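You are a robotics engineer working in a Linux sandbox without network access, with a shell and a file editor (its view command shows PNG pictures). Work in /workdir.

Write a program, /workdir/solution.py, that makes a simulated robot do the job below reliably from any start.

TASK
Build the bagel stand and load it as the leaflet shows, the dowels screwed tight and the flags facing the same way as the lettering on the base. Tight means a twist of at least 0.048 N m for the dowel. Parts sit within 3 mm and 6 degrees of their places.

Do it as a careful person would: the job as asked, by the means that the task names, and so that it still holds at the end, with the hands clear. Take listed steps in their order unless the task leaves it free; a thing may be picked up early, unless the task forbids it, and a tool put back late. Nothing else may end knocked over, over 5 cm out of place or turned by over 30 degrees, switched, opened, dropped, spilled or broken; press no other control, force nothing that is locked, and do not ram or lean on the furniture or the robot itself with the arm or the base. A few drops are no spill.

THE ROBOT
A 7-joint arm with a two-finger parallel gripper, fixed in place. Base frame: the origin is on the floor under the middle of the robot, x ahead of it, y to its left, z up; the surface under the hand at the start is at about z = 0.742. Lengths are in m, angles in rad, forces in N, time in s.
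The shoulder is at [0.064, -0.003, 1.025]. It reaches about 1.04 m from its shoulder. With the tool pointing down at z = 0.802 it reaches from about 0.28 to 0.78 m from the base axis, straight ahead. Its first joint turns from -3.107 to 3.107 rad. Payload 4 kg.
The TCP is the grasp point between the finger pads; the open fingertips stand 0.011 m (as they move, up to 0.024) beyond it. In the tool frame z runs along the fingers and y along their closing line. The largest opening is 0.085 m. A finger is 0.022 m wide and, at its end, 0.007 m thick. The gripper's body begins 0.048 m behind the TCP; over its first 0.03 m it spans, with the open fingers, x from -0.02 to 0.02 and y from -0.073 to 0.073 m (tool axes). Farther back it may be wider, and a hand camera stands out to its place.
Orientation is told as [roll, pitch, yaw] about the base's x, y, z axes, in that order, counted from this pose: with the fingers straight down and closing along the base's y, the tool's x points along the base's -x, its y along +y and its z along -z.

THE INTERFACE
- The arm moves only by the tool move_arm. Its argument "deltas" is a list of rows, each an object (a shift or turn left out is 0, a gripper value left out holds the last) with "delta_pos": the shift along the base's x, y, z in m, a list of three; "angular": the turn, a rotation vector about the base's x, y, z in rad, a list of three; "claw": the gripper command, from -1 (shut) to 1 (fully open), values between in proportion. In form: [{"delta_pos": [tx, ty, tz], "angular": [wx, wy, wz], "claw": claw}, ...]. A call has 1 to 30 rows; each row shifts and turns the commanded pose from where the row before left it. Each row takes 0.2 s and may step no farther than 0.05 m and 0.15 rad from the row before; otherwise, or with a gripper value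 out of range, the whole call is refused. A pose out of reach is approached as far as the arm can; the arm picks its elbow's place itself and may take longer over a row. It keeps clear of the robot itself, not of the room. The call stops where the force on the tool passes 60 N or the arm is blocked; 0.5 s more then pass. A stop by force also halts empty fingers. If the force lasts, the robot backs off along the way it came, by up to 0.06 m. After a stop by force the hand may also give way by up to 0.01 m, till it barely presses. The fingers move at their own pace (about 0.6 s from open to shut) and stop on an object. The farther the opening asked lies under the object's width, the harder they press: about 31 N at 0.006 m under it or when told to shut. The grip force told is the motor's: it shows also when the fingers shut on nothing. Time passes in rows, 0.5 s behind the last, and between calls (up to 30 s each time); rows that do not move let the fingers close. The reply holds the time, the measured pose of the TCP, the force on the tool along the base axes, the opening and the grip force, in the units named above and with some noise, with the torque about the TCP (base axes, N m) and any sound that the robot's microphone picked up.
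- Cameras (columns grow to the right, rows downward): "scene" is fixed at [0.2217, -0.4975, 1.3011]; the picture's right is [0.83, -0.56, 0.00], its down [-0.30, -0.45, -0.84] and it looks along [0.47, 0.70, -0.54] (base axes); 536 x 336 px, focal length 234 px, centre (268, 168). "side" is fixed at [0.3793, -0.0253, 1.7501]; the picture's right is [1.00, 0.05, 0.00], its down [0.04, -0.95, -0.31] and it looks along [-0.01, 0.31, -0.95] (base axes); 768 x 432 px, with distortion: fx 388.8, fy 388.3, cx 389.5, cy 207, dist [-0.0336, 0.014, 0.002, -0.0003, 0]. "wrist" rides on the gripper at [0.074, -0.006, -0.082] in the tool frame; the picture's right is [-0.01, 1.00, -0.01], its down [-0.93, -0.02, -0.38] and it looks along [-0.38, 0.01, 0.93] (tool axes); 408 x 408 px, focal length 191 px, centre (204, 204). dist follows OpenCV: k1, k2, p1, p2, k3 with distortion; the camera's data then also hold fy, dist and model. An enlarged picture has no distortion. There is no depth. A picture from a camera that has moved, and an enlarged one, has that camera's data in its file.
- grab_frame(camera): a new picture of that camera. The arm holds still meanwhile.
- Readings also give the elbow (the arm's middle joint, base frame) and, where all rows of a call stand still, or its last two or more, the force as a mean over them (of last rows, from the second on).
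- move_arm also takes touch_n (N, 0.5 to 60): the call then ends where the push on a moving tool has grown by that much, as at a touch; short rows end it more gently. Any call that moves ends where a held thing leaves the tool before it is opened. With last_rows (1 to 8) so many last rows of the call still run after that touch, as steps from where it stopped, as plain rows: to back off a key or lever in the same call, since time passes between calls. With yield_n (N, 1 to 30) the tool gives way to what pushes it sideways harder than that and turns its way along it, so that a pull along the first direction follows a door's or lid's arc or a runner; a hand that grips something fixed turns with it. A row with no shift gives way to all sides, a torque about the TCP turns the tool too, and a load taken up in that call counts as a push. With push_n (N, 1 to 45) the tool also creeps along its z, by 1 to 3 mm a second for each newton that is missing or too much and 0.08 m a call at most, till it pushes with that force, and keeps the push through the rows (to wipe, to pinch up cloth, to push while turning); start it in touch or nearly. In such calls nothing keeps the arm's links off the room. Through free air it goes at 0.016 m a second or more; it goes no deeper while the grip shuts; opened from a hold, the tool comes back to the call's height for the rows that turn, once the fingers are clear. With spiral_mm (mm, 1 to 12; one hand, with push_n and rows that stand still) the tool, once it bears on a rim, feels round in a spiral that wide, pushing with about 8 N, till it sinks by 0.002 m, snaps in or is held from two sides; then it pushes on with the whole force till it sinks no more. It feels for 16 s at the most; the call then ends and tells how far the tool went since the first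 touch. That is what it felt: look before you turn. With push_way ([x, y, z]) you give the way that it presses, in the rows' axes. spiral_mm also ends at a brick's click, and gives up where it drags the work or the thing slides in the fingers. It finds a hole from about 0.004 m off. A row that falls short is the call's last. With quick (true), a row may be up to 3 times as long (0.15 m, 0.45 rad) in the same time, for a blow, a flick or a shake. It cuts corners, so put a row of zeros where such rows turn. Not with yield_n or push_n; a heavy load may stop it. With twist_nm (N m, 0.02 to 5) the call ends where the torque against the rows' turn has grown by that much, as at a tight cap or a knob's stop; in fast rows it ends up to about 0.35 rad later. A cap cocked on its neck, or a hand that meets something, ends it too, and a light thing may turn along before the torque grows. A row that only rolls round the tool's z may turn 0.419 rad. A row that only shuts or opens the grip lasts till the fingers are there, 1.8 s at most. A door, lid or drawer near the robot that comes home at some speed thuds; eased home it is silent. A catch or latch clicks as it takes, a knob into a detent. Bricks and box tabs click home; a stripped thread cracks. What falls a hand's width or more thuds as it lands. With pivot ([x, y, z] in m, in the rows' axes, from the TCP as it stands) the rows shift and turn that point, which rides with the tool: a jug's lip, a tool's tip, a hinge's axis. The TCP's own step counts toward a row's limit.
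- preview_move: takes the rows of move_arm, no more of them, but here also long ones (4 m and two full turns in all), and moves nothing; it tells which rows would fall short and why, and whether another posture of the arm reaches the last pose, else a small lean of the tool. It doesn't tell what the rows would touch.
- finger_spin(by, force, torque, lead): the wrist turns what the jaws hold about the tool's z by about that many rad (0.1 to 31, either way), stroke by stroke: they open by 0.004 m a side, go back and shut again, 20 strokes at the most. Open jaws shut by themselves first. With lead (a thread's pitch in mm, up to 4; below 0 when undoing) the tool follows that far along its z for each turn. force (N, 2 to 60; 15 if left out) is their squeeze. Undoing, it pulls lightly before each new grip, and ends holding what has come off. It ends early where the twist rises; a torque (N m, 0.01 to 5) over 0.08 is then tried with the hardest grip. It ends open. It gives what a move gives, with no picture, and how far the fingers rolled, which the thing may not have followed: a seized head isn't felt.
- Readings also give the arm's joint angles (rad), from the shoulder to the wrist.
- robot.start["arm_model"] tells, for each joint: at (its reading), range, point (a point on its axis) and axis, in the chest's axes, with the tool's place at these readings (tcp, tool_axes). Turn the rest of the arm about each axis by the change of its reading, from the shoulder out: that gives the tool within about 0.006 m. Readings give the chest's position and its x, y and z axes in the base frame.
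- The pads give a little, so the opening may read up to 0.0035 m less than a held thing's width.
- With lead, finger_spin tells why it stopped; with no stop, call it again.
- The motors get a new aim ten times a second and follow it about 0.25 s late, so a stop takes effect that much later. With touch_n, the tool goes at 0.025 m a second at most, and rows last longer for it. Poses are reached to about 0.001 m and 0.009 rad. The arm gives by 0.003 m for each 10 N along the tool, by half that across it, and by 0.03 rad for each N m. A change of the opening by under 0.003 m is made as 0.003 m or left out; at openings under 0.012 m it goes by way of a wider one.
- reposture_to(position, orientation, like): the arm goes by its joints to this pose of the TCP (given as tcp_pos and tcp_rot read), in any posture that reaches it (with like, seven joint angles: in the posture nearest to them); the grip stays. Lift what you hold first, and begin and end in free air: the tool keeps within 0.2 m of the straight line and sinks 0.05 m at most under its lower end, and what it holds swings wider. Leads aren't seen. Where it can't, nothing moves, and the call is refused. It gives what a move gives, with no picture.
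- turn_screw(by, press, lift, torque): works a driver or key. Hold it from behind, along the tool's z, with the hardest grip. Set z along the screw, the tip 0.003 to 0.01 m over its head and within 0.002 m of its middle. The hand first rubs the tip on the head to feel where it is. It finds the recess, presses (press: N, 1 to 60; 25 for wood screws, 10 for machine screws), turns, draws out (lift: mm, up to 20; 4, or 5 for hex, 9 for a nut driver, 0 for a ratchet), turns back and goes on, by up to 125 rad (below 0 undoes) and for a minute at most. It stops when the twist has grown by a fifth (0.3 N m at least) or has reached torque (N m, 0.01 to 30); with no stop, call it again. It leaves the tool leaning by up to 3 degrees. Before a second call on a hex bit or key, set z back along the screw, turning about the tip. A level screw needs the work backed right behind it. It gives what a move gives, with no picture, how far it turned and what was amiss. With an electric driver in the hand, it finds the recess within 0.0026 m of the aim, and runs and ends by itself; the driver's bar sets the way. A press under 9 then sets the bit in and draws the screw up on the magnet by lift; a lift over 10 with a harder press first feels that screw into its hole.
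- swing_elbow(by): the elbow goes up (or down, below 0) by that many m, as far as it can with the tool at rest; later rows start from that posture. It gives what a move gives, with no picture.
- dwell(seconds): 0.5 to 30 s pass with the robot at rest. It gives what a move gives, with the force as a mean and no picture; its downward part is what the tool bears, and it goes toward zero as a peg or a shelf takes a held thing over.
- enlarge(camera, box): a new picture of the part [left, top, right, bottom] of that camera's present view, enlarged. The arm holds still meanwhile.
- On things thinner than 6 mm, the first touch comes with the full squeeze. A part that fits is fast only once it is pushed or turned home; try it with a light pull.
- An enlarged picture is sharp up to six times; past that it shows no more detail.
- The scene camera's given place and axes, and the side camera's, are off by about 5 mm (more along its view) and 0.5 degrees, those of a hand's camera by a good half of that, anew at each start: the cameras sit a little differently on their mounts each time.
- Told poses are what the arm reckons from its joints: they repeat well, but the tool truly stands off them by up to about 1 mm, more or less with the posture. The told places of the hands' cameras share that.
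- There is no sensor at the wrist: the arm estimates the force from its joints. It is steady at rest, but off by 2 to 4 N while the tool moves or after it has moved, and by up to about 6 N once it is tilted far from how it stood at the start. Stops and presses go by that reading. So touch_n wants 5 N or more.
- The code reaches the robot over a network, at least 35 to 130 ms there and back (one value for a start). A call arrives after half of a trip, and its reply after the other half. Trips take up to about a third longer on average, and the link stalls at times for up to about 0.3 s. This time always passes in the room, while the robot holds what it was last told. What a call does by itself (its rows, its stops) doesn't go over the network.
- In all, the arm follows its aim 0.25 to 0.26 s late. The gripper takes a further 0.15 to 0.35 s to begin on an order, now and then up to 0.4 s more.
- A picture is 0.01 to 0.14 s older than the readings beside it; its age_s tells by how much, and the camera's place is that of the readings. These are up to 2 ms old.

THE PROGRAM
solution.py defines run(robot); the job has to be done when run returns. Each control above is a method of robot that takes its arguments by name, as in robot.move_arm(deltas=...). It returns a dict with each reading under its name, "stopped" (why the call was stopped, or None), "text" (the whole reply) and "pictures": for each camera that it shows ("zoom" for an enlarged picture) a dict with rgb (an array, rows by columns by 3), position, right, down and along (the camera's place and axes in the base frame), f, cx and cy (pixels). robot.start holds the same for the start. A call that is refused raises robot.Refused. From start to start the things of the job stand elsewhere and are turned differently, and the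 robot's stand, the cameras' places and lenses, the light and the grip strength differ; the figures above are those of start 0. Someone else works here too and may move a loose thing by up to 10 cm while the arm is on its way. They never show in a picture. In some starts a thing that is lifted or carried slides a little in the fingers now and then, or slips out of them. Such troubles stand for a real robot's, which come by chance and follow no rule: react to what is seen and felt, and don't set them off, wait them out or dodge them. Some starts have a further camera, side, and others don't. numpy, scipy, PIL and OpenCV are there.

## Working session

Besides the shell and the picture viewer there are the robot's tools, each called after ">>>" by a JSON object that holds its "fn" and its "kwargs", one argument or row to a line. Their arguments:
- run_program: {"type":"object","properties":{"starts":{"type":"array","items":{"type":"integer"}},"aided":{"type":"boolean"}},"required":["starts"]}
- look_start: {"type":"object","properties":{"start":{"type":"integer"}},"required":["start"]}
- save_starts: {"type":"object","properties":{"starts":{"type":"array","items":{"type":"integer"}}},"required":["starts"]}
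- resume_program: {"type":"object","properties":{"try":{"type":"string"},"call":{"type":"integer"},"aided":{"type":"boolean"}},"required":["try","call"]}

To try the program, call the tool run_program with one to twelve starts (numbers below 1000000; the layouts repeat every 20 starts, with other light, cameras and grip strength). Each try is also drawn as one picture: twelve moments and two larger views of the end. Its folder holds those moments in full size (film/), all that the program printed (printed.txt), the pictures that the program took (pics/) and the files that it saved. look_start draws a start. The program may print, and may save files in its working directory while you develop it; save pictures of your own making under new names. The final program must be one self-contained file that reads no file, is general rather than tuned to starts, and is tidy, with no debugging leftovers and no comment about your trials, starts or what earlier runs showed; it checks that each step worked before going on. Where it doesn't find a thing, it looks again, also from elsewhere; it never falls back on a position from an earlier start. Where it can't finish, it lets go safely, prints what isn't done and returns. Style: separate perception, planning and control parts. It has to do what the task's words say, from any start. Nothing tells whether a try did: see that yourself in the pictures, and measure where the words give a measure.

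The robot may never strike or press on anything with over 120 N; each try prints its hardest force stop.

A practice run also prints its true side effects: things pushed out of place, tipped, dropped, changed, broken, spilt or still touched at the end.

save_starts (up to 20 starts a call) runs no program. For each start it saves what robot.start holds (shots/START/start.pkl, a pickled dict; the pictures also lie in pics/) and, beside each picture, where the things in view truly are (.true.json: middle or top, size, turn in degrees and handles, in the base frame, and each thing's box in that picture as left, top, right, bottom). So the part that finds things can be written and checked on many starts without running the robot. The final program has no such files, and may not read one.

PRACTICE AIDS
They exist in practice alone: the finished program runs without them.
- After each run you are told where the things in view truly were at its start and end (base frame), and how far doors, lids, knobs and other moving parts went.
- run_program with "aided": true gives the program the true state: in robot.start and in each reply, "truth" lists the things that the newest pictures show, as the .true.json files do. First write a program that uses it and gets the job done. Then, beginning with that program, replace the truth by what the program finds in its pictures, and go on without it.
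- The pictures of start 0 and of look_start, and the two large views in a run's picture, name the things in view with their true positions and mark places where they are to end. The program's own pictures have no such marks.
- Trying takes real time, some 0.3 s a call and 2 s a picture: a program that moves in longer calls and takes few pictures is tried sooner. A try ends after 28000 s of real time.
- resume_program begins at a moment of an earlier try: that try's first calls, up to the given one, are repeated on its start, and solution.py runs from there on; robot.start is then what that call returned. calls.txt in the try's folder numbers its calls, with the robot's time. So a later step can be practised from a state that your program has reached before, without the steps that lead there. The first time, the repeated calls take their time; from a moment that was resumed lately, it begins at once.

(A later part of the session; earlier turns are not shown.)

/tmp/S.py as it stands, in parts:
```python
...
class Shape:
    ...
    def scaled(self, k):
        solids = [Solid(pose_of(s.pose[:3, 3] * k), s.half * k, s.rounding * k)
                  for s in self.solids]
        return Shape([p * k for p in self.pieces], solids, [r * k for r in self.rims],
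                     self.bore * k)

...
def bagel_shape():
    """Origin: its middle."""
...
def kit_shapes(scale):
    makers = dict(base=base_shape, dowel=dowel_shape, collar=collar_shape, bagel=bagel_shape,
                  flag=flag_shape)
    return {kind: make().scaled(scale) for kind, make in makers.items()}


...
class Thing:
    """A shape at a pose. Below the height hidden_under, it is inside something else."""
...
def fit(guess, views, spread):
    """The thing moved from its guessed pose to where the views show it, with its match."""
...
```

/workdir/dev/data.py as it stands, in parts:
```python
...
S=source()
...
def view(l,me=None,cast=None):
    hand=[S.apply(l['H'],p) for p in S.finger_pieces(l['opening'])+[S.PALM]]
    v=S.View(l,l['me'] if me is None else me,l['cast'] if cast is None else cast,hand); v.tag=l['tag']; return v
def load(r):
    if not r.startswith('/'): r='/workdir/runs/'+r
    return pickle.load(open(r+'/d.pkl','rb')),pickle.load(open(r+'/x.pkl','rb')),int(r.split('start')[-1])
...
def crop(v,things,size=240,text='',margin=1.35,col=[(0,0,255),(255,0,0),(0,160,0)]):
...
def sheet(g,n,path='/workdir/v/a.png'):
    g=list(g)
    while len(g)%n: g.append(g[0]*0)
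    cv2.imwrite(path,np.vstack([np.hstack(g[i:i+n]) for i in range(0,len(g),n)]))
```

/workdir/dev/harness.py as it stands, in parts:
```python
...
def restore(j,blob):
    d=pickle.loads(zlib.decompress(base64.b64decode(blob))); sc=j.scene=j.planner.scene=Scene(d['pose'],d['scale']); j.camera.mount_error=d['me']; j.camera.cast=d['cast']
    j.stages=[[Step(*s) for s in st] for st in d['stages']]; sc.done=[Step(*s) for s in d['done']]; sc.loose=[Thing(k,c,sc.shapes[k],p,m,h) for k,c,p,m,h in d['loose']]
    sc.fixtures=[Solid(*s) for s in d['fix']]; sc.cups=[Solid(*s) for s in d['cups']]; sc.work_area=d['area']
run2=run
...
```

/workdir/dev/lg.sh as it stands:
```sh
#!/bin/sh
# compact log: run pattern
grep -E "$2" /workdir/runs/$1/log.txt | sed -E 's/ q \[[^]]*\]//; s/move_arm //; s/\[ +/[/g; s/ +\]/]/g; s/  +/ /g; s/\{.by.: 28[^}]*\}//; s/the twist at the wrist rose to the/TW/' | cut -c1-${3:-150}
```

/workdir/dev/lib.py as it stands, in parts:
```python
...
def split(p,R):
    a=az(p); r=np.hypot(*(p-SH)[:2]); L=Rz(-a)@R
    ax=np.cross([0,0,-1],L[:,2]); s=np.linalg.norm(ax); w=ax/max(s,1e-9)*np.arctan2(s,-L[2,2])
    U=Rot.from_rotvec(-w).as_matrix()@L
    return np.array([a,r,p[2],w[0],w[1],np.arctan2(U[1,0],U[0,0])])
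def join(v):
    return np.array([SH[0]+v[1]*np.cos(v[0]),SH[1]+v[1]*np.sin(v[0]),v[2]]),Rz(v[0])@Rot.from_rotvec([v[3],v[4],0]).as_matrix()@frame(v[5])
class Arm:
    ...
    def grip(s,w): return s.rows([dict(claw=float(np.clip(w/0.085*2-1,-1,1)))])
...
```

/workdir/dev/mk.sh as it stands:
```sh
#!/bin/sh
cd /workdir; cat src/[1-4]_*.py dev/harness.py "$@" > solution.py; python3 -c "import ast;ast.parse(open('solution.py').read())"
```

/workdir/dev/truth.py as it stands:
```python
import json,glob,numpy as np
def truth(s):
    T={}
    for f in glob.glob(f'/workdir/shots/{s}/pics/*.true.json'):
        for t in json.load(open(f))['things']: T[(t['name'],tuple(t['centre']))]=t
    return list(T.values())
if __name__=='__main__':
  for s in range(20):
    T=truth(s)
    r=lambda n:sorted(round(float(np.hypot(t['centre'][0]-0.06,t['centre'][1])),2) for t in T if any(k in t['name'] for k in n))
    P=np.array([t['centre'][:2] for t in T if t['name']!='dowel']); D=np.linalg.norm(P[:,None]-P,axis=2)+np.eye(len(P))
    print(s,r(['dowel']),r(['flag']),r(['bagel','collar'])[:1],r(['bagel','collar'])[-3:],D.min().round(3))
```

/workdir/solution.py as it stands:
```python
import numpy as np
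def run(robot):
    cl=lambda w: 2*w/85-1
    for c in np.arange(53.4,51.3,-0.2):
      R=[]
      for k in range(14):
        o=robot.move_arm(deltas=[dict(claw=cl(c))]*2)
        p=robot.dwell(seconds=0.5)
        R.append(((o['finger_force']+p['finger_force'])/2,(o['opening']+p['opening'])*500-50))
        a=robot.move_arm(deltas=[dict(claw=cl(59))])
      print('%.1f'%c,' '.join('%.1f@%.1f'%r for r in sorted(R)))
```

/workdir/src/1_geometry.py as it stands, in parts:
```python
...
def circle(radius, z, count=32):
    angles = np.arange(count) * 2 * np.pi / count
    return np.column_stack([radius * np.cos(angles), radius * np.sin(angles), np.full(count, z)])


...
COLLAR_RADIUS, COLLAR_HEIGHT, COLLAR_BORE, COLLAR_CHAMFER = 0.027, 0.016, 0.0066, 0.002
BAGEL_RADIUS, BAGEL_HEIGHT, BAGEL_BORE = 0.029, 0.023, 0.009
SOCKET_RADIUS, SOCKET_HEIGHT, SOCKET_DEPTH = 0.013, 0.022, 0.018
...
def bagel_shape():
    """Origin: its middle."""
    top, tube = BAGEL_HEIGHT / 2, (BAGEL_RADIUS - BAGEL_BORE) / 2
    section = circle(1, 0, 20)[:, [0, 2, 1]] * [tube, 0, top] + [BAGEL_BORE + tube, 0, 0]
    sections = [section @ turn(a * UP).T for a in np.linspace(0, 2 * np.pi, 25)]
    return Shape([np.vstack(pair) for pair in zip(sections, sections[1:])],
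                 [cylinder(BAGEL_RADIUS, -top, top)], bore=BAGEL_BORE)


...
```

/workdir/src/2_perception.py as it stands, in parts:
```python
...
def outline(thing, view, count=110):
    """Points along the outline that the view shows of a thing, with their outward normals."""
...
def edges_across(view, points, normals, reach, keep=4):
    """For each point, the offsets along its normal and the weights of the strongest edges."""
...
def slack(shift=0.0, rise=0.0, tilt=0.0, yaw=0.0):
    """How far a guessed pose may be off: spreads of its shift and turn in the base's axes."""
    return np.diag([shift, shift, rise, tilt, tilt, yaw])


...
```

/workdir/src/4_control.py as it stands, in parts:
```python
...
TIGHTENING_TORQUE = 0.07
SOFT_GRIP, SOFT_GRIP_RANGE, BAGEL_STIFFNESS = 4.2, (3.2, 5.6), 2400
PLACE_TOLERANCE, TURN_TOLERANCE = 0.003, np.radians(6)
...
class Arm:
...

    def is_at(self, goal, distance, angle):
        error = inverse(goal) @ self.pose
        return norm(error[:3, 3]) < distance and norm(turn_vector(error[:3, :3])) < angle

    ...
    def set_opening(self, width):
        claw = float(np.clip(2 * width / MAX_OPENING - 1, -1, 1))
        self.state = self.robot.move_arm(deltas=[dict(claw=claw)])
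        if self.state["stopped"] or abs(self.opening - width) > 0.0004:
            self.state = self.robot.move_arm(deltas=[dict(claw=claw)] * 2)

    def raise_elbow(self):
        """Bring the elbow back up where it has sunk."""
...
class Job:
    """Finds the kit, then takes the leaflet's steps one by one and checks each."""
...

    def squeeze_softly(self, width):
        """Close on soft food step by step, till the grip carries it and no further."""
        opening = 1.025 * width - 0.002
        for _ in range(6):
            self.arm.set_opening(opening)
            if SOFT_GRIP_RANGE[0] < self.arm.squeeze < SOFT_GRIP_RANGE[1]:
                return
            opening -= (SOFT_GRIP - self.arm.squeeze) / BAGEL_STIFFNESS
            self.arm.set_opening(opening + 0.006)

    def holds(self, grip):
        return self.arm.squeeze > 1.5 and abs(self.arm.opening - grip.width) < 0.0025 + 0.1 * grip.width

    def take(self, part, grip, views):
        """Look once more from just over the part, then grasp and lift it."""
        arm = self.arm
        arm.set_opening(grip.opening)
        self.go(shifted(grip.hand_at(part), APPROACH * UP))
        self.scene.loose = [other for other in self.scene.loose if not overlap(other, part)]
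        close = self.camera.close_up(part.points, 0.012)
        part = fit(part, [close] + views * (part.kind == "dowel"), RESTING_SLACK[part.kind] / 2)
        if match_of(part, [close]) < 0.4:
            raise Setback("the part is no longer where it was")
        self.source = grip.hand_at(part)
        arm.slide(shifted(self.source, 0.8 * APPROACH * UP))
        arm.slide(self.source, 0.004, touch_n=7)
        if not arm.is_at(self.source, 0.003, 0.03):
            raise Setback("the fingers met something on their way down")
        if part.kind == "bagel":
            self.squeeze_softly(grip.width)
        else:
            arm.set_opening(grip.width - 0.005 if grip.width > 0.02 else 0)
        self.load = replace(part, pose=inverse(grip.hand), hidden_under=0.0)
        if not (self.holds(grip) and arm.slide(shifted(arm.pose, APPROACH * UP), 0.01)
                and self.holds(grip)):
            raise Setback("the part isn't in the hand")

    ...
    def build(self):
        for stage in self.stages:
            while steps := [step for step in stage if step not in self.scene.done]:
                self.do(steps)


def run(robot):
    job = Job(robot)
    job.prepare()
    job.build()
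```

>>> {"fn": "resume_program", "kwargs": {
  "try": "020_start19",
  "call": 158
}}

```text
start 19: the program ran to its end; ended at 1095 s after 462 calls; force stops 0; side effects: the hand isn't clear of bs collar0; picture: runs/027_start19/film.png
truly, at the start (base frame, m): collar middle [0.274, 0.373, 0.74], turned 70.0 degrees; plain mini bagel middle [0.494, 0.033, 0.743], turned -2.0 degrees; plain mini bagel middle [0.197, 0.545, 0.743], turned -143.0 degrees; plain mini bagel middle [0.452, 0.147, 0.743], turned -59.0 degrees; plain flag middle [0.583, 0.415, 0.758], turned 58.0 degrees; collar middle [0.098, 0.459, 0.74], turned 88.0 degrees; cocoa mini bagel middle [0.336, 0.209, 0.743], turned -51.0 degrees; cocoa mini bagel middle [0.195, 0.448, 0.743], turned -6.0 degrees; green tea flag middle [0.575, 0.307, 0.758], turned -147.0 degrees; collar middle [0.553, 0.133, 0.74], turned 1.0 degrees; green tea mini bagel middle [0.521, 0.446, 0.743], turned -155.0 degrees; green tea mini bagel middle [0.547, 0.25, 0.743], turned -111.0 degrees; green tea mini bagel middle [0.117, 0.639, 0.743], turned 53.0 degrees; cocoa flag middle [0.658, 0.267, 0.758], turned -37.0 degrees; dowel middle [0.228, 0.678, 0.81], turned -117.0 degrees; dowel middle [0.271, 0.656, 0.81], turned -117.0 degrees
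truly, at the end (base frame, m): collar middle [0.275, 0.374, 0.74], turned 69.0 degrees; plain mini bagel middle [0.494, 0.033, 0.743], turned -2.0 degrees; plain mini bagel middle [0.197, 0.545, 0.743], turned -143.0 degrees; plain mini bagel middle [0.452, 0.147, 0.743], turned -59.0 degrees; plain flag middle [0.583, 0.415, 0.758], turned 58.0 degrees; collar middle [0.098, 0.459, 0.74], turned 88.0 degrees; cocoa mini bagel middle [0.336, 0.209, 0.743], turned -51.0 degrees; cocoa mini bagel middle [0.195, 0.448, 0.743], turned -6.0 degrees; green tea flag middle [0.575, 0.307, 0.758], turned -147.0 degrees; collar middle [0.553, 0.133, 0.74], turned 1.0 degrees; green tea mini bagel middle [0.521, 0.446, 0.743], turned -155.0 degrees; green tea mini bagel middle [0.547, 0.25, 0.743], turned -111.0 degrees; green tea mini bagel middle [0.117, 0.639, 0.743], turned 53.0 degrees; cocoa flag middle [0.658, 0.267, 0.758], turned -37.0 degrees; dowel middle [0.433, 0.358, 0.822], turned 51.0 degrees; dowel middle [0.4, 0.44, 0.822], turned 39.0 degrees
53.4 0.0@3.9 0.0@4.1 0.1@3.9 0.1@3.9 0.1@4.1 0.1@4.1 0.1@4.1 0.1@3.7 0.1@3.9 0.1@4.1 0.1@4.1 0.2@3.9 0.2@4.1 0.2@4.1
53.2 0.0@3.0 0.0@3.0 0.1@2.8 0.1@3.0 0.1@3.0 0.1@3.0 0.1@2.7 0.1@2.8 0.1@3.0 0.1@3.0 0.1@3.0 0.1@3.0 0.1@3.0 0.4@3.0
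53.0 0.0@3.0 0.0@3.0 0.1@3.0 0.1@3.0 0.1@3.0 0.1@3.0 0.1@3.0 0.1@3.0 0.1@3.0 0.1@3.0 0.1@3.0 0.2@3.0 0.2@3.0 0.3@3.0
52.8 0.0@3.0 0.0@3.0 0.1@2.7 0.1@2.7 0.1@3.0 0.1@3.0 0.1@2.7 0.1@3.0 0.1@3.0 0.2@2.7 0.2@3.0 0.2@2.8 0.2@3.0 0.2@3.0
52.6 0.0@3.0 0.0@3.0 0.0@3.0 0.1@3.0 0.1@3.0 0.1@3.0 0.1@3.0 0.1@3.0 0.1@3.0 0.1@3.0 0.1@3.0 0.2@3.0 0.2@3.0 0.4@3.0
52.4 0.1@2.4 0.1@2.4 0.1@2.5 0.1@2.4 0.1@2.4 0.1@2.4 0.1@2.4 0.2@2.4 0.2@2.4 0.2@2.4 0.3@2.4 0.3@2.4 0.8@2.4 2.1@2.4
52.2 0.0@2.7 0.0@2.7 0.0@2.7 0.0@2.7 0.1@2.7 0.1@2.7 0.1@2.7 0.1@2.7 0.1@2.7 0.1@2.7 0.1@2.7 0.2@2.7 0.2@2.7 0.2@2.7
52.0 0.0@2.4 0.0@2.4 0.1@2.4 0.1@2.4 0.1@2.4 0.1@2.4 0.1@2.7 0.2@2.4 0.2@2.7 0.3@2.5 0.4@2.4 0.4@2.4 1.9@2.4 3.8@2.4
51.8 0.2@2.4 0.2@2.4 0.4@2.4 0.5@2.4 0.6@2.4 0.8@2.4 1.2@2.4 1.2@2.4 1.4@2.4 1.7@2.4 5.0@2.4 5.6@2.4 5.7@2.4 5.8@2.4
51.6 0.9@2.4 0.9@2.4 1.6@2.4 1.7@2.4 1.8@2.4 1.9@2.4 2.0@2.4 2.0@2.4 5.4@2.4 6.1@2.4 6.4@2.4 6.4@2.4 6.6@2.4 7.1@2.4
51.4 1.5@2.4 1.8@2.4 1.8@2.4 2.2@2.4 2.2@2.4 2.6@2.4 6.2@2.4 6.2@2.4 6.3@2.4 6.3@2.4 6.6@2.4 6.8@2.4 6.9@2.4 7.7@2.4
```

```bash
cd /workdir && sed -i 's/np.arange(53.4,51.3,-0.2)/np.arange(51.5,50.45,-0.1)/; s/range(14)/range(10)/' solution.py
```

```text
(no output)
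```

>>> {"fn": "resume_program", "kwargs": {
  "try": "020_start19",
  "call": 158
}}

```text
start 19: the program ran to its end; ended at 946 s after 330 calls; force stops 0; side effects: the hand isn't clear of bs collar0; picture: runs/028_start19/film.png
truly, at the start (base frame, m): collar middle [0.274, 0.373, 0.74], turned 70.0 degrees; plain mini bagel middle [0.494, 0.033, 0.743], turned -2.0 degrees; plain mini bagel middle [0.197, 0.545, 0.743], turned -143.0 degrees; plain mini bagel middle [0.452, 0.147, 0.743], turned -59.0 degrees; plain flag middle [0.583, 0.415, 0.758], turned 58.0 degrees; collar middle [0.098, 0.459, 0.74], turned 88.0 degrees; cocoa mini bagel middle [0.336, 0.209, 0.743], turned -51.0 degrees; cocoa mini bagel middle [0.195, 0.448, 0.743], turned -6.0 degrees; green tea flag middle [0.575, 0.307, 0.758], turned -147.0 degrees; collar middle [0.553, 0.133, 0.74], turned 1.0 degrees; green tea mini bagel middle [0.521, 0.446, 0.743], turned -155.0 degrees; green tea mini bagel middle [0.547, 0.25, 0.743], turned -111.0 degrees; green tea mini bagel middle [0.117, 0.639, 0.743], turned 53.0 degrees; cocoa flag middle [0.658, 0.267, 0.758], turned -37.0 degrees; dowel middle [0.228, 0.678, 0.81], turned -117.0 degrees; dowel middle [0.271, 0.656, 0.81], turned -117.0 degrees
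truly, at the end (base frame, m): collar middle [0.274, 0.376, 0.74], turned 68.0 degrees; plain mini bagel middle [0.494, 0.033, 0.743], turned -2.0 degrees; plain mini bagel middle [0.197, 0.545, 0.743], turned -143.0 degrees; plain mini bagel middle [0.452, 0.147, 0.743], turned -59.0 degrees; plain flag middle [0.583, 0.415, 0.758], turned 58.0 degrees; collar middle [0.098, 0.459, 0.74], turned 88.0 degrees; cocoa mini bagel middle [0.336, 0.209, 0.743], turned -51.0 degrees; cocoa mini bagel middle [0.195, 0.448, 0.743], turned -6.0 degrees; green tea flag middle [0.575, 0.307, 0.758], turned -147.0 degrees; collar middle [0.553, 0.133, 0.74], turned 1.0 degrees; green tea mini bagel middle [0.521, 0.446, 0.743], turned -155.0 degrees; green tea mini bagel middle [0.547, 0.25, 0.743], turned -111.0 degrees; green tea mini bagel middle [0.117, 0.639, 0.743], turned 53.0 degrees; cocoa flag middle [0.658, 0.267, 0.758], turned -37.0 degrees; dowel middle [0.433, 0.358, 0.822], turned 51.0 degrees; dowel middle [0.4, 0.44, 0.822], turned 39.0 degrees
51.5 1.4@2.4 1.7@2.4 2.0@2.4 2.2@2.4 4.0@2.4 6.5@2.4 6.7@2.4 6.7@2.4 6.8@2.4 7.8@2.4
51.4 2.2@2.4 2.5@2.4 2.6@2.4 6.2@2.4 6.6@2.4 6.7@2.4 7.2@2.4 8.1@2.4 8.3@2.4 8.3@2.4
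51.3 2.4@2.4 2.6@2.4 6.8@2.4 6.9@2.4 7.8@2.4 8.0@2.4 8.0@2.4 8.1@2.4 8.1@2.4 8.2@2.4
51.2 7.9@2.4 8.5@2.4 8.5@2.4 8.6@2.4 8.6@2.4 8.6@2.4 8.6@2.4 8.6@2.4 8.7@2.4 8.8@2.4
51.1 8.2@2.4 8.2@2.4 8.2@2.4 8.6@2.4 8.6@2.4 8.7@2.4 8.8@2.4 8.8@2.4 8.8@2.4 8.9@2.4
51.0 8.3@2.4 8.4@2.4 8.4@2.4 8.4@2.4 8.4@2.4 8.4@2.4 8.4@2.4 8.7@2.4 8.7@2.4 8.8@2.4
50.9 8.0@2.4 8.2@2.4 8.4@2.4 8.4@2.4 8.5@2.4 8.5@2.4 8.6@2.4 8.7@2.4 8.8@2.4 9.2@2.4
50.8 8.3@2.4 8.4@2.4 8.5@2.4 8.6@2.4 8.6@2.4 8.6@2.4 8.8@2.4 8.8@2.4 8.8@2.4 9.2@2.4
50.7 11.2@2.4 22.2@2.4 22.4@2.4 22.5@2.4 22.5@2.4 22.6@2.4 22.7@2.4 23.0@2.4 23.0@2.4 23.0@2.4
50.6 11.1@2.4 22.4@2.4 22.5@2.4 22.6@2.4 22.7@2.4 22.8@2.4 22.9@2.4 22.9@2.4 23.1@2.4 23.2@2.4
50.5 22.1@2.4 22.6@2.4 22.6@2.4 22.7@2.4 22.8@2.4 22.9@2.4 22.9@2.4 23.0@2.4 23.0@2.4 23.1@2.4
```

```bash
cd /workdir && cat > dev/res.py <<'E'
# usage: res.py RUN NDONE [extra files]: builds solution.py that resumes from the state with NDONE steps done; prints the call
import sys,pickle,zlib,base64,os
x=pickle.load(open('/workdir/runs/%s/x.pkl'%sys.argv[1],'rb'))
c=[k for k,v in x['states'].items() if len(v['done'])==int(sys.argv[2])][0]
open('/tmp/res.py','w').write('\nBLOB=%r\ndef run2(robot):\n    j=Job(robot); restore(j,BLOB); j.prepare=lambda:None; MAIN(j)\ndef MAIN(j): j.run() if hasattr(j,"run") else j.build()\n'%base64.b64encode(zlib.compress(pickle.dumps(x['states'][c]))))
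os.system('/workdir/dev/mk.sh /tmp/res.py '+' '.join(sys.argv[3:])); print('resume at call',c+x.get('first',0))
E
python3 - <<'E'
import re
p='/workdir/src/4_control.py'; s=open(p).read()
a=s.index('    def squeeze_softly'); b=s.index('    def take(')
s=s[:a]+'''    def squeeze_softly(self, width):
        """Close on soft food a little farther each time, till the grip just carries it.

        The jaws take no small steps and drive hard where they stall a millimetre short of their
        order, so each try starts from a wider opening and aims only just under the food's width.
        """
        opening = 1.01 * width
        while opening > 0.88 * width:
            self.arm.set_opening(opening)
            squeeze = self.arm.mean_squeeze()
            if squeeze > SOFT_GRIP:
                return
            opening -= 0.0002 if squeeze > SOFT_GRIP / 2 else 0.0004
            self.arm.set_opening(opening + 0.005)

    def holds(self, grip):
        return (abs(self.arm.opening - grip.width) < 0.0025 + 0.1 * grip.width
                and self.arm.mean_squeeze() > LEAST_GRIP)

'''+s[b:]
s=s.replace("SOFT_GRIP, SOFT_GRIP_RANGE, BAGEL_STIFFNESS = 4.2, (3.2, 5.6), 2400","SOFT_GRIP, LEAST_GRIP = 0.75, 0.25")
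s=s.replace('''    def is_at(self, goal''','''    def mean_squeeze(self):
        """The grip force, averaged for as long as its noise leaves a light grip in doubt."""
        readings = [self.squeeze]
        while len(readings) < 6 and abs(np.mean(readings) - 0.6) * len(readings) < 1.0:
            self.state = self.robot.dwell(seconds=0.5)
            readings.append(self.squeeze)
        return np.mean(readings)

    def is_at(self, goal''',1)
s=s.replace('''        self.state = self.robot.move_arm(deltas=[dict(claw=claw)])
        if self.state["stopped"] or abs(self.opening - width) > 0.0004:
            self.state = self.robot.move_arm(deltas=[dict(claw=claw)] * 2)''','''        self.state = self.robot.move_arm(deltas=[dict(claw=claw)] * 2)
        if self.state["stopped"]:
            self.state = self.robot.move_arm(deltas=[dict(claw=claw)] * 2)''')
open(p,'w').write(s)
E
python3 dev/res.py 020_start19 8
```

```text
resume at call 278
```

>>> {"fn": "resume_program", "kwargs": {
  "try": "020_start19",
  "call": 278
}}

```text
start 19: the program ran to its end; ended at 962 s after 89 calls; force stops 0; side effects: none; picture: runs/029_start19/film.png
truly, at the start (base frame, m): collar middle [0.274, 0.373, 0.74], turned 70.0 degrees; plain mini bagel middle [0.494, 0.033, 0.743], turned -2.0 degrees; plain mini bagel middle [0.197, 0.545, 0.743], turned -143.0 degrees; plain mini bagel middle [0.452, 0.147, 0.743], turned -59.0 degrees; plain flag middle [0.583, 0.415, 0.758], turned 58.0 degrees; collar middle [0.098, 0.459, 0.74], turned 88.0 degrees; cocoa mini bagel middle [0.336, 0.209, 0.743], turned -51.0 degrees; cocoa mini bagel middle [0.195, 0.448, 0.743], turned -6.0 degrees; green tea flag middle [0.575, 0.307, 0.758], turned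 -147.0 degrees; collar middle [0.553, 0.133, 0.74], turned 1.0 degrees; green tea mini bagel middle [0.521, 0.446, 0.743], turned -155.0 degrees; green tea mini bagel middle [0.547, 0.25, 0.743], turned -111.0 degrees; green tea mini bagel middle [0.117, 0.639, 0.743], turned 53.0 degrees; cocoa flag middle [0.658, 0.267, 0.758], turned -37.0 degrees; dowel middle [0.228, 0.678, 0.81], turned -117.0 degrees; dowel middle [0.271, 0.656, 0.81], turned -117.0 degrees
truly, at the end (base frame, m): collar middle [0.368, 0.522, 0.769], turned 1.0 degrees; plain mini bagel middle [0.494, 0.033, 0.743], turned -2.0 degrees; plain mini bagel middle [0.197, 0.545, 0.743], turned -143.0 degrees; plain mini bagel middle [0.367, 0.523, 0.788], turned -99.0 degrees; plain flag middle [0.583, 0.415, 0.758], turned 58.0 degrees; collar middle [0.4, 0.44, 0.769], turned 82.0 degrees; cocoa mini bagel middle [0.399, 0.441, 0.788], turned -119.0 degrees; cocoa mini bagel middle [0.195, 0.448, 0.743], turned -6.0 degrees; green tea flag middle [0.575, 0.307, 0.758], turned -147.0 degrees; collar middle [0.433, 0.359, 0.769], turned 66.0 degrees; green tea mini bagel middle [0.521, 0.446, 0.743], turned -155.0 degrees; green tea mini bagel middle [0.433, 0.36, 0.788], turned -163.0 degrees; green tea mini bagel middle [0.434, 0.358, 0.811], turned -29.0 degrees; cocoa flag middle [0.658, 0.267, 0.758], turned -37.0 degrees; dowel middle [0.433, 0.358, 0.822], turned 51.0 degrees; dowel middle [0.4, 0.44, 0.822], turned 39.0 degrees
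done 10 cpu 15 [89] SETBACK choose no such part is found within the hand's reach; [89] CRASH ^^^^^^
  File "solution.py", line 1699, in g
    try: r=f(self,*a,**k)
           ~^^^^^^^^^^^^^
  File "solution.py", line 1634, in do
    step, part, grip, views = self.choose(steps)
                              ~~~~~~~~~~~^^^^^^^
  File "solution.py", line 1699, in g
    try: r=f(self,*a,**k)
           ~^^^^^^^^^^^^^
  File "solution.py", line 1489, in choose
    raise Setback("no such part is found within the hand's reach")
<run_path>.Setback: no such part is found within the hand's reach
```

```bash
cd /workdir && dev/lg.sh 029_start19 '.' 130 | sed -E 's/\[[0-9. -]+\] F \[[^]]*\]//; s/\{.seconds.: 0.5\}//' | grep -v ' pic '; python3 -c "
import pickle
x=pickle.load(open('runs/029_start19/x.pkl','rb'))
for k,v in x['states'].items(): print(k,[(c,p[:2,3].round(3).tolist(),round(m,2)) for _,c,p,m,h in v['loose']])"
```

```text
[2] choose 15 t809  op 0.0660 0.1N 
[3] CHOSE lime bagel on the right [0.547 0.2488 0.7434] m 1.00 lean 0.65 w 0.057 op 0.071 skew 0.0
[4] take 2 t812  op 0.0707 0.1N 
[5] take 13 t816  op 0.0707 0.2N 
[6] swing_elbow take 0 {'by': 0.08836134305817833} t820  op 0.0707 0.1N 
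[7] fit take bagel lime m 1.00 d [-0. 0.8 0.1] rot [0. 0. 0.] [0.547 0.2496 0.7435]
[8] take 2 t821  op 0.0707 0.0N 
[9] take 11 {'touch_n': 7} t824  op 0.0707 0.1N 
[10] squeeze_softly 2 t825  op 0.0571 0.1N 
[11] dwell squeeze_softly 0  t826  op 0.0568 0.1N 
[12] squeeze_softly 2 t828  op 0.0619 0.0N 
[13] squeeze_softly 2 t829  op 0.0571 0.0N 
[14] dwell squeeze_softly 0  t830  op 0.0571 0.2N 
[15] squeeze_softly 2 t831  op 0.0619 0.1N 
[16] squeeze_softly 2 t833  op 0.0568 0.0N 
[17] dwell squeeze_softly 0  t834  op 0.0571 0.1N 
[18] squeeze_softly 2 t835  op 0.0612 0.4N 
[19] squeeze_softly 2 t836  op 0.0561 0.5N 
[20] dwell squeeze_softly 0  t837  op 0.0561 0.3N 
[21] dwell squeeze_softly 0  t838  op 0.0561 0.2N 
[22] dwell squeeze_softly 0  t839  op 0.0561 0.5N 
[23] dwell squeeze_softly 0  t840  op 0.0561 0.2N 
[24] squeeze_softly 2 t842  op 0.0609 0.1N 
[25] squeeze_softly 2 t843  op 0.0561 0.3N 
[26] dwell squeeze_softly 0  t844  op 0.0561 0.3N 
[27] dwell squeeze_softly 0  t845  op 0.0561 0.1N 
[28] squeeze_softly 2 t846  op 0.0598 0.0N 
[29] squeeze_softly 2 t848  op 0.0551 2.0N 
[30] take 7 t850  op 0.0551 1.4N 
[31] dwell holds 0  t851  op 0.0551 1.2N 
[32] put 21 t858  op 0.0551 0.6N 
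[33] fit measure_load bagel lime m 1.00 d [-0.8 -0.8 2.4] rot [-0.1 0.2 -0.] [0.3907 0.3403 0.9221]
[33] fit sight_entry dowel beech m 1.00 d [-0.4 0.1 0.] rot [0. 0. 0.] [0.4336 0.3585 0.8933]
[33] entry [-0.4 0.1 0.]
[34] thread_on 4 t859  op 0.0551 1.2N 
[35] thread_on 2 t860  op 0.0551 0.9N 
[36] thread_on 2 t861  op 0.0551 1.1N 
[37] thread_on 18 {'touch_n': 6} t865  op 0.0551 1.3N 
[38] put 20 {'touch_n': 9} t870  op 0.0551 1.1N 
[39] let_go 2 t871  op 0.0660 0.0N 
[40] put 8 t874  op 0.0660 0.0N 
[41] inspect 15 t877  op 0.0660 0.1N 
[43] inspect 9 t880  op 0.0660 0.0N 
[44] fit inspect bagel lime m 0.96 d [-0.1 1.9 2.] rot [-3.4 1.7 -0.] [0.4339 0.3603 0.7902]
[44] STATE saved 9
[45] choose 15 t884  op 0.0660 0.1N 
[47] choose 16 t888  op 0.0660 0.0N 
[49] choose 7 t892  op 0.0660 0.0N 
[51] choose 7 t895  op 0.0660 0.1N 
[52] CHOSE lime bagel on the right [0.1173 0.6389 0.7434] m 1.00 lean 0.65 w 0.057 op 0.071 skew 0.0
[53] take 2 t899  op 0.0711 0.2N 
[54] take 12 t902  op 0.0711 0.1N 
[55] fit take bagel lime m 0.96 d [0.3 -0.4 0.1] rot [0. 0. 0.] [0.1175 0.6385 0.7435]
[56] take 2 t903  op 0.0711 0.1N 
[57] take 11 {'touch_n': 7} t905  op 0.0711 0.0N 
[58] squeeze_softly 2 t907  op 0.0571 1.1N 
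[59] dwell squeeze_softly 0  t908  op 0.0571 0.8N 
[60] dwell squeeze_softly 0  t909  op 0.0571 1.1N 
[61] dwell holds 0  t910  op 0.0571 0.5N 
[62] dwell holds 0  t911  op 0.0571 0.1N 
[63] dwell holds 0  t912  op 0.0571 0.8N 
[64] dwell holds 0  t913  op 0.0571 0.3N 
[65] dwell holds 0  t914  op 0.0571 0.5N 
[66] take 7 t916  op 0.0571 0.2N 
[67] dwell holds 0  t917  op 0.0571 0.3N 
[68] dwell holds 0  t918  op 0.0571 0.3N 
[69] put 20 t924  op 0.0571 0.7N 
[70] fit measure_load bagel lime m 1.00 d [-0.2 -0.2 3.1] rot [-0.2 0.5 -0.] [0.3913 0.3397 0.9231]
[70] fit sight_entry dowel beech m 1.00 d [-0.5 -0. 0.] rot [0. 0. 0.] [0.4335 0.3584 0.8933]
[70] entry [-0.5 -0. 0.]
[71] thread_on 4 t925  op 0.0571 0.8N 
[72] thread_on 2 t926  op 0.0571 1.1N 
[73] thread_on 2 t927  op 0.0571 0.7N 
[74] thread_on 18 {'touch_n': 6} t931  op 0.0571 0.5N 
[75] put 16 {'touch_n': 9} t935  op 0.0571 0.6N 
[76] let_go 2 t936  op 0.0663 0.0N 
[77] put 7 t938  op 0.0660 0.1N 
[78] inspect 9 t942  op 0.0660 0.1N 
[80] inspect 14 t946  op 0.0660 0.1N 
[81] fit inspect bagel lime m 0.89 d [-1.2 -0.1 1.8] rot [-0.3 -4.9 -0.] [0.4328 0.3583 0.8126]
[81] STATE saved 10
[82] choose 13 t949  op 0.0660 0.0N 
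[84] choose 18 t955  op 0.0660 0.1N 
[86] choose 6 t958  op 0.0660 0.1N 
[88] choose 7 t962  op 0.0660 0.0N 
[89] NOTE SETBACK choose no such part is found within the hand's reach
[89] NOTE CRASH ^^^^^^
 File "solution.py", line 1699, in g
 try: r=f(self,*a,**k)
 ~^^^^^^^^^^^^^
 File "solution.py", line 1634, in do
 step, part, grip, views = self.choose(steps)
 ~~~~~~~~~~~^^^^^^^
 File "solution.py", line 1699, in g
 try: r=f(self,*a,**k)
 ~^^^^^^^^^^^^^
 File "solution.py", line 1489, in choose
 raise Setback("no such part is found within the hand's reach")
<run_path>.Setback: no such part is found within the hand's reach
44 [('red', [0.659, 0.266], 0.97), ('green', [0.575, 0.306], 0.96), ('beech', [0.483, 0.326], 0.63), ('golden', [0.494, 0.034], 0.92), ('beech', [0.45, 0.18], 0.62), ('brown', [0.196, 0.448], 1.0), ('beech', [0.175, 0.439], 0.57), ('lime', [0.117, 0.638], 0.86), ('golden', [0.196, 0.545], 0.82), ('lime', [0.522, 0.445], 1.0), ('yellow', [0.583, 0.414], 0.92)]
81 [('golden', [0.227, 0.681], 0.6), ('brown', [0.195, 0.447], 1.0), ('golden', [0.197, 0.545], 0.91), ('beech', [0.228, 0.556], 0.59), ('beech', [0.308, 0.541], 0.58), ('golden', [0.494, 0.032], 0.9), ('beech', [0.505, 0.061], 0.61), ('beech', [0.484, 0.064], 0.6), ('red', [0.659, 0.266], 0.97), ('green', [0.575, 0.306], 0.96), ('beech', [0.483, 0.326], 0.63), ('beech', [0.45, 0.18], 0.62), ('beech', [0.175, 0.439], 0.57), ('lime', [0.522, 0.445], 1.0), ('yellow', [0.583, 0.414], 0.92)]
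```

```bash
cd /workdir && cat dev/data.py dev/md.py | cut -c1-220
```

```text
import glob,pickle,sys,numpy as np,types,os
sys.path.insert(0,'/workdir/dev')
from truth import truth
def source(files='/workdir/src/[1-4]_*.py'):
    m=types.ModuleType('S'); sys.modules['S']=m
    txt=''.join(open(f).read() for f in sorted(glob.glob(files)))
    open('/tmp/S.py','w').write(txt)
    exec(compile(txt,'/tmp/S.py','exec'),m.__dict__); return m
S=source()
RUNS=sorted(glob.glob('/workdir/runs/01[789]_start*'),key=lambda r:int(r.split('start')[-1])%20)
def view(l,me=None,cast=None):
    hand=[S.apply(l['H'],p) for p in S.finger_pieces(l['opening'])+[S.PALM]]
    v=S.View(l,l['me'] if me is None else me,l['cast'] if cast is None else cast,hand); v.tag=l['tag']; return v
def load(r):
    if not r.startswith('/'): r='/workdir/runs/'+r
    return pickle.load(open(r+'/d.pkl','rb')),pickle.load(open(r+'/x.pkl','rb')),int(r.split('start')[-1])
NAMES={'collar':('collar','white'),'dowel':('dowel','beech'),'plain mini bagel':('bagel','golden'),'cocoa mini bagel':('bagel','brown'),'green tea mini bagel':('bagel','lime'),'plain flag':('flag','yellow'),'cocoa flag':
import cv2
def crop(v,things,size=240,text='',margin=1.35,col=[(0,0,255),(255,0,0),(0,160,0)]):
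    p=v.project(things[0].points); c=(p.min(0)+p.max(0))/2; h=np.ptp(p,axis=0).max()*margin/2
    if h>204: c,h=np.array([203.5,203.5]),204
    k=size/(2*h)
    M=np.array([[k,0,-(c[0]-h)*k],[0,k,-(c[1]-h)*k]])
    im=cv2.warpAffine(np.clip(v.picture['rgb']/v.cast,0,255).astype(np.uint8)[:,:,::-1].copy(),M,(size,size),flags=cv2.INTER_CUBIC)
    for t,cl in zip(things,col*9):
        pts=S.outline(t,v)[0]
        for q in v.project(pts): cv2.circle(im,tuple(np.round((q-c+h)*k*4).astype(int).tolist()),3,cl,-1,cv2.LINE_AA,2)
    cv2.putText(im,text,(2,12),0,0.42,(255,0,0),1); return im
def sheet(g,n,path='/workdir/v/a.png'):
    g=list(g)
    while len(g)%n: g.append(g[0]*0)
    cv2.imwrite(path,np.vstack([np.hstack(g[i:i+n]) for i in range(0,len(g),n)]))
import cv2,sys,numpy as np,pickle
# montage from d.pkl: out cols scale  run[:sel] ...   sel = python slice/list or tag
out,n,sc=sys.argv[1],int(sys.argv[2]),float(sys.argv[3])
g=[]
for a in sys.argv[4:]:
    r,_,sel=a.partition('@')
    L=list(enumerate(pickle.load(open(f'runs/{r}/d.pkl','rb'))))
    if sel and (sel[0].isdigit() or sel[0] in '-:'):
        L=eval(f'L[{sel}]') if ':' in sel else [L[int(i)] for i in sel.split(',')]
    elif sel: L=[l for l in L if l[1]['tag'].startswith(tuple(sel.split(',')))]
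    for i,c in L:
        im=c['rgb'][:,:,::-1]
        if im.shape[1]>im.shape[0]*1.1:
            w=im.shape[0]; x=(im.shape[1]-w)//2; im=im[:,x:x+w]
        s=int(408*sc); im=cv2.resize(im,(s,s),interpolation=cv2.INTER_CUBIC if sc>1 else cv2.INTER_AREA)
        cv2.putText(im,f"{r.split('start')[-1]}:{i} {c['tag']}",(3,12),0,0.45,(0,0,255),1); g.append(im)
while len(g)%n: g.append(g[0]*0)
cv2.imwrite(out,np.vstack([np.hstack(g[i:i+n]) for i in range(0,len(g),n)]))
```

```bash
cd /workdir && cat > dev/fits.py <<'E'
# usage: fits.py COLS SIZE RUN:regex ... : overlays of logged fits whose "tag kind colour call" matches
import sys,re; sys.path.insert(0,'/workdir/dev')
from data import *
g=[]
for a in sys.argv[3:]:
    r,pat=a.split(':'); L,x,s=load(r); sh=S.kit_shapes(x['scale'])
    for f in x['fits']:
        if re.search(pat,'%s %s %s %d'%(f['tag'],f['kind'],f['colour'],f['call'])):
            t=S.Thing(f['kind'],f['colour'],sh[f['kind']],f['pose'],f['match'],f['hid'])
            for i in f['views']: g.append(crop(view(L[i]),[t],int(sys.argv[2]),'%d %s %.2f'%(f['call'],f['tag'],f['match'])))
sheet(g,int(sys.argv[1])); print(len(g))
E
python3 dev/fits.py 5 240 020_start19:bagel 029_start19:'(take|load) bagel'
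```

```text
13
```

View /workdir/v/a.png

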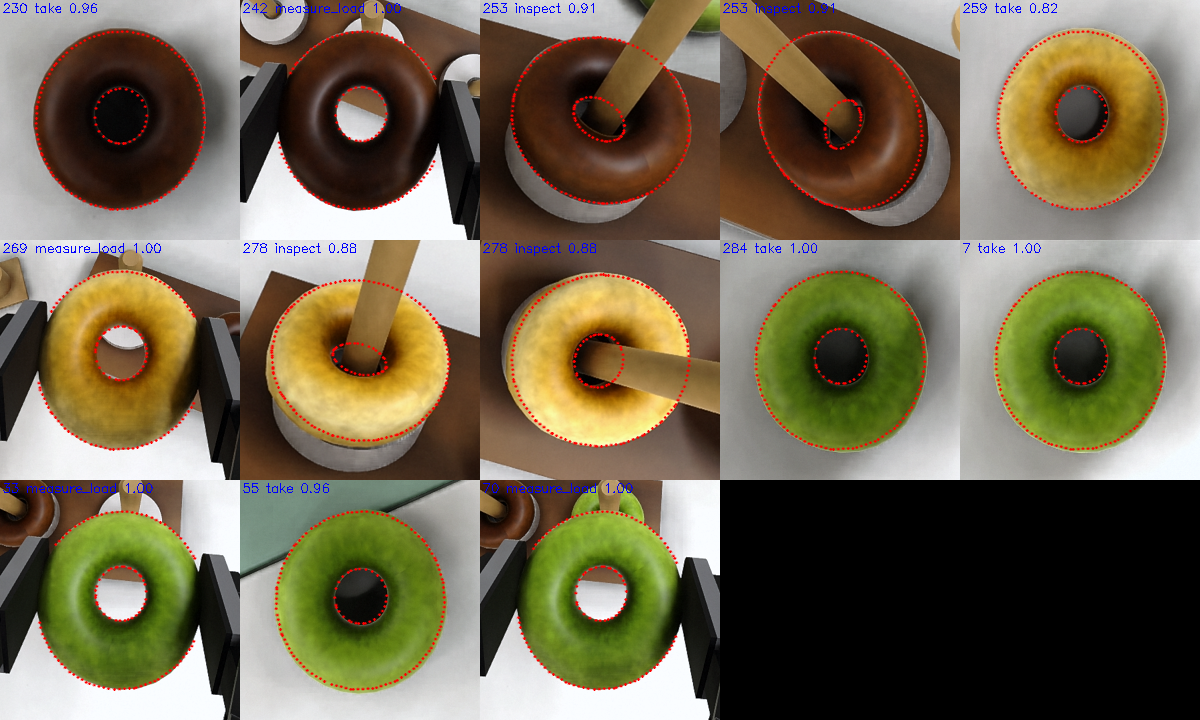

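```bash
cd /workdir && cat > /tmp/b.py <<'E'
import sys; sys.path.insert(0,'/workdir/dev')
from data import *
D=[]
for r in ('020_start19','029_start19'):
    L,x,s=load(r)
    for f in x['fits']:
        if f['kind']=='bagel' and (f['tag']!='measure_load' or r[:3]=='029'): D.append((f,[view(L[i]) for i in f['views']],x['scale']))
print(x['scale'],x['table'],[t for t in L[0]['truth'] or [] if 'bagel' in str(t)][:1], [t for t in load('020_start19')[0][63]['truth'] if 'bagel' in str(t)][:1])
for R,H,B in [(0.029,0.023,0.009),(0.0295,0.023,0.009),(0.03,0.023,0.009),(0.03,0.023,0.0095),(0.03,0.025,0.0095),(0.03,0.021,0.0095),(0.0305,0.023,0.0095),(0.03,0.023,0.01),(0.03,0.027,0.0095)]:
    S.BAGEL_RADIUS,S.BAGEL_HEIGHT,S.BAGEL_BORE=R,H,B; o=[];Q=[]
    for f,V,k in D:
        g=S.Thing('bagel',f['colour'],S.bagel_shape().scaled(k),f['guess'],0,f['hid'])
        t=S.fit(g,V,f['spread'] if f['tag']!='inspect' else S.slack(0.002,0.002,0.01)); q=[]
        for v in V:
            p,n,_=S.outline(t,v); pl,w=S.edges_across(v,p,n,0.002); q.append((w*np.exp(-.5*(pl/0.0004)**2)).max(1).mean())
        Q.append(np.mean(q)); o.append('%s%.2f/%.1f'%(f['tag'][0],Q[-1],(t.position-g.position)[2]*1e3))
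    print(R,H,B,'%.3f'%np.mean(Q),' '.join(o))
E
python3 /tmp/b.py
```

```text
0.9774264026971224 0.7320263567681239 [] [{'name': 'plain mini bagel', 'centre': [0.494, 0.033, 0.743], 'size': [0.058, 0.055, 0.022], 'yaw': -2.0, 'tilt': 0, 'foot_top_z': [0.732, 0.755]}]
0.029 0.023 0.009 0.595 t0.59/0.1 i0.50/1.3 t0.49/0.1 i0.46/2.1 t0.61/0.1 t0.61/0.1 m0.86/2.4 i0.52/1.8 t0.56/0.1 m0.88/3.1 i0.46/1.8
0.0295 0.023 0.009 0.755 t0.89/0.1 i0.61/0.6 t0.71/0.1 i0.57/1.4 t0.85/0.1 t0.85/0.1 m0.86/0.6 i0.65/0.8 t0.84/0.1 m0.87/1.3 i0.59/1.0
0.03 0.023 0.009 0.758 t0.77/-0.2 i0.70/-0.1 t0.83/-0.0 i0.61/0.5 t0.78/-0.1 t0.78/-0.1 m0.84/-1.1 i0.72/0.3 t0.80/-0.1 m0.86/-0.4 i0.66/0.3
0.03 0.023 0.0095 0.725 t0.75/-0.2 i0.67/-0.1 t0.80/-0.0 i0.57/0.1 t0.75/-0.1 t0.73/-0.1 m0.85/-1.5 i0.65/0.3 t0.75/-0.1 m0.84/-0.7 i0.61/0.1
0.03 0.025 0.0095 0.722 t0.71/-0.2 i0.72/-0.3 t0.80/-0.1 i0.58/-0.1 t0.71/-0.2 t0.71/-0.2 m0.85/-1.8 i0.67/-0.1 t0.73/-0.1 m0.85/-1.0 i0.62/-0.3
0.03 0.021 0.0095 0.719 t0.79/-0.2 i0.60/0.3 t0.81/-0.0 i0.55/0.4 t0.76/-0.1 t0.75/-0.1 m0.84/-1.2 i0.62/0.4 t0.77/-0.1 m0.84/-0.4 i0.57/0.5
0.0305 0.023 0.0095 0.594 t0.50/-0.0 i0.57/-1.1 t0.64/-0.1 i0.55/0.0 t0.47/-0.1 t0.47/-0.1 m0.85/-3.3 i0.59/-1.0 t0.51/-0.1 m0.86/-2.5 i0.52/-0.8
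0.03 0.023 0.01 0.651 t0.66/-0.2 i0.64/-0.4 t0.69/-0.0 i0.57/0.1 t0.67/-0.2 t0.67/-0.2 m0.67/-1.5 i0.61/-0.1 t0.69/-0.1 m0.70/-1.1 i0.59/0.0
0.03 0.027 0.0095 0.710 t0.65/-0.2 i0.74/-0.9 t0.80/-0.1 i0.59/-0.6 t0.67/-0.2 t0.67/-0.2 m0.85/-2.0 i0.66/-0.4 t0.70/-0.1 m0.85/-1.2 i0.63/-0.9
```

```bash
cd /workdir && python3 - <<'E'
p='/workdir/src/1_geometry.py'; s=open(p).read()
s=s.replace('''    section = circle(1, 0, 20)[:, [0, 2, 1]] * [tube, 0, top] + [BAGEL_BORE + tube, 0, 0]
''','''    loop = circle(1, 0, 20)[:, [0, 2, 1]]
    section = np.sign(loop) * np.abs(loop) ** PLUMP * [tube, 0, top] + [BAGEL_BORE + tube, 0, 0]
''').replace("BAGEL_BORE = 0.029,","BAGEL_BORE = 0.0297,")
open(p,'w').write(s)
s=open('/tmp/b.py').read()
import re
s=re.sub(r'for R,H,B in .*',"for R,H,B,S.PLUMP in [(0.0297,0.023,0.009,1),(0.0297,0.023,0.009,0.85),(0.0297,0.023,0.009,0.75),(0.0296,0.023,0.009,0.75),(0.0295,0.023,0.009,0.75),(0.0295,0.023,0.009,0.65),(0.0295,0.023,0.0093,0.75)]:",s).replace("print(R,H,B,","print(R,H,B,S.PLUMP,").replace("print(x['scale']","0 and print(x['scale']")
open('/tmp/b.py','w').write(s)
E
python3 /tmp/b.py
```

```text
0.0297 0.023 0.009 1 0.788 t0.92/-0.0 i0.66/0.1 t0.80/0.1 i0.60/1.2 t0.87/-0.0 t0.87/-0.0 m0.85/-0.1 i0.71/0.6 t0.88/-0.0 m0.87/0.6 i0.64/0.7
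0.0297 0.023 0.009 0.85 0.796 t0.84/-0.1 i0.77/-0.5 t0.83/0.0 i0.68/0.2 t0.83/-0.1 t0.83/-0.1 m0.81/-1.1 i0.76/-0.1 t0.84/-0.1 m0.85/-0.4 i0.71/-0.1
0.0297 0.023 0.009 0.75 0.758 t0.74/-0.2 i0.76/-0.8 t0.81/-0.0 i0.69/-0.3 t0.76/-0.1 t0.75/-0.1 m0.79/-1.8 i0.74/-0.5 t0.77/-0.1 m0.83/-1.1 i0.69/-0.7
0.0296 0.023 0.009 0.75 0.783 t0.81/-0.1 i0.77/-0.7 t0.82/0.0 i0.68/-0.2 t0.81/-0.1 t0.81/-0.1 m0.80/-1.4 i0.76/-0.4 t0.83/-0.1 m0.84/-0.8 i0.70/-0.6
0.0295 0.023 0.009 0.75 0.795 t0.87/-0.1 i0.76/-0.6 t0.81/0.0 i0.66/-0.1 t0.85/-0.1 t0.83/-0.1 m0.80/-1.0 i0.75/-0.3 t0.86/-0.1 m0.85/-0.3 i0.69/-0.5
0.0295 0.023 0.009 0.65 0.743 t0.77/-0.1 i0.69/-1.0 t0.82/-0.0 i0.67/-0.7 t0.77/-0.1 t0.78/-0.1 m0.76/-1.8 i0.70/-0.8 t0.79/-0.1 m0.81/-1.2 i0.62/-1.2
0.0295 0.023 0.0093 0.75 0.799 t0.88/-0.1 i0.76/-0.6 t0.80/0.0 i0.65/0.2 t0.83/-0.1 t0.82/-0.1 m0.85/-1.1 i0.75/-0.3 t0.85/-0.1 m0.89/-0.5 i0.70/-0.4
```

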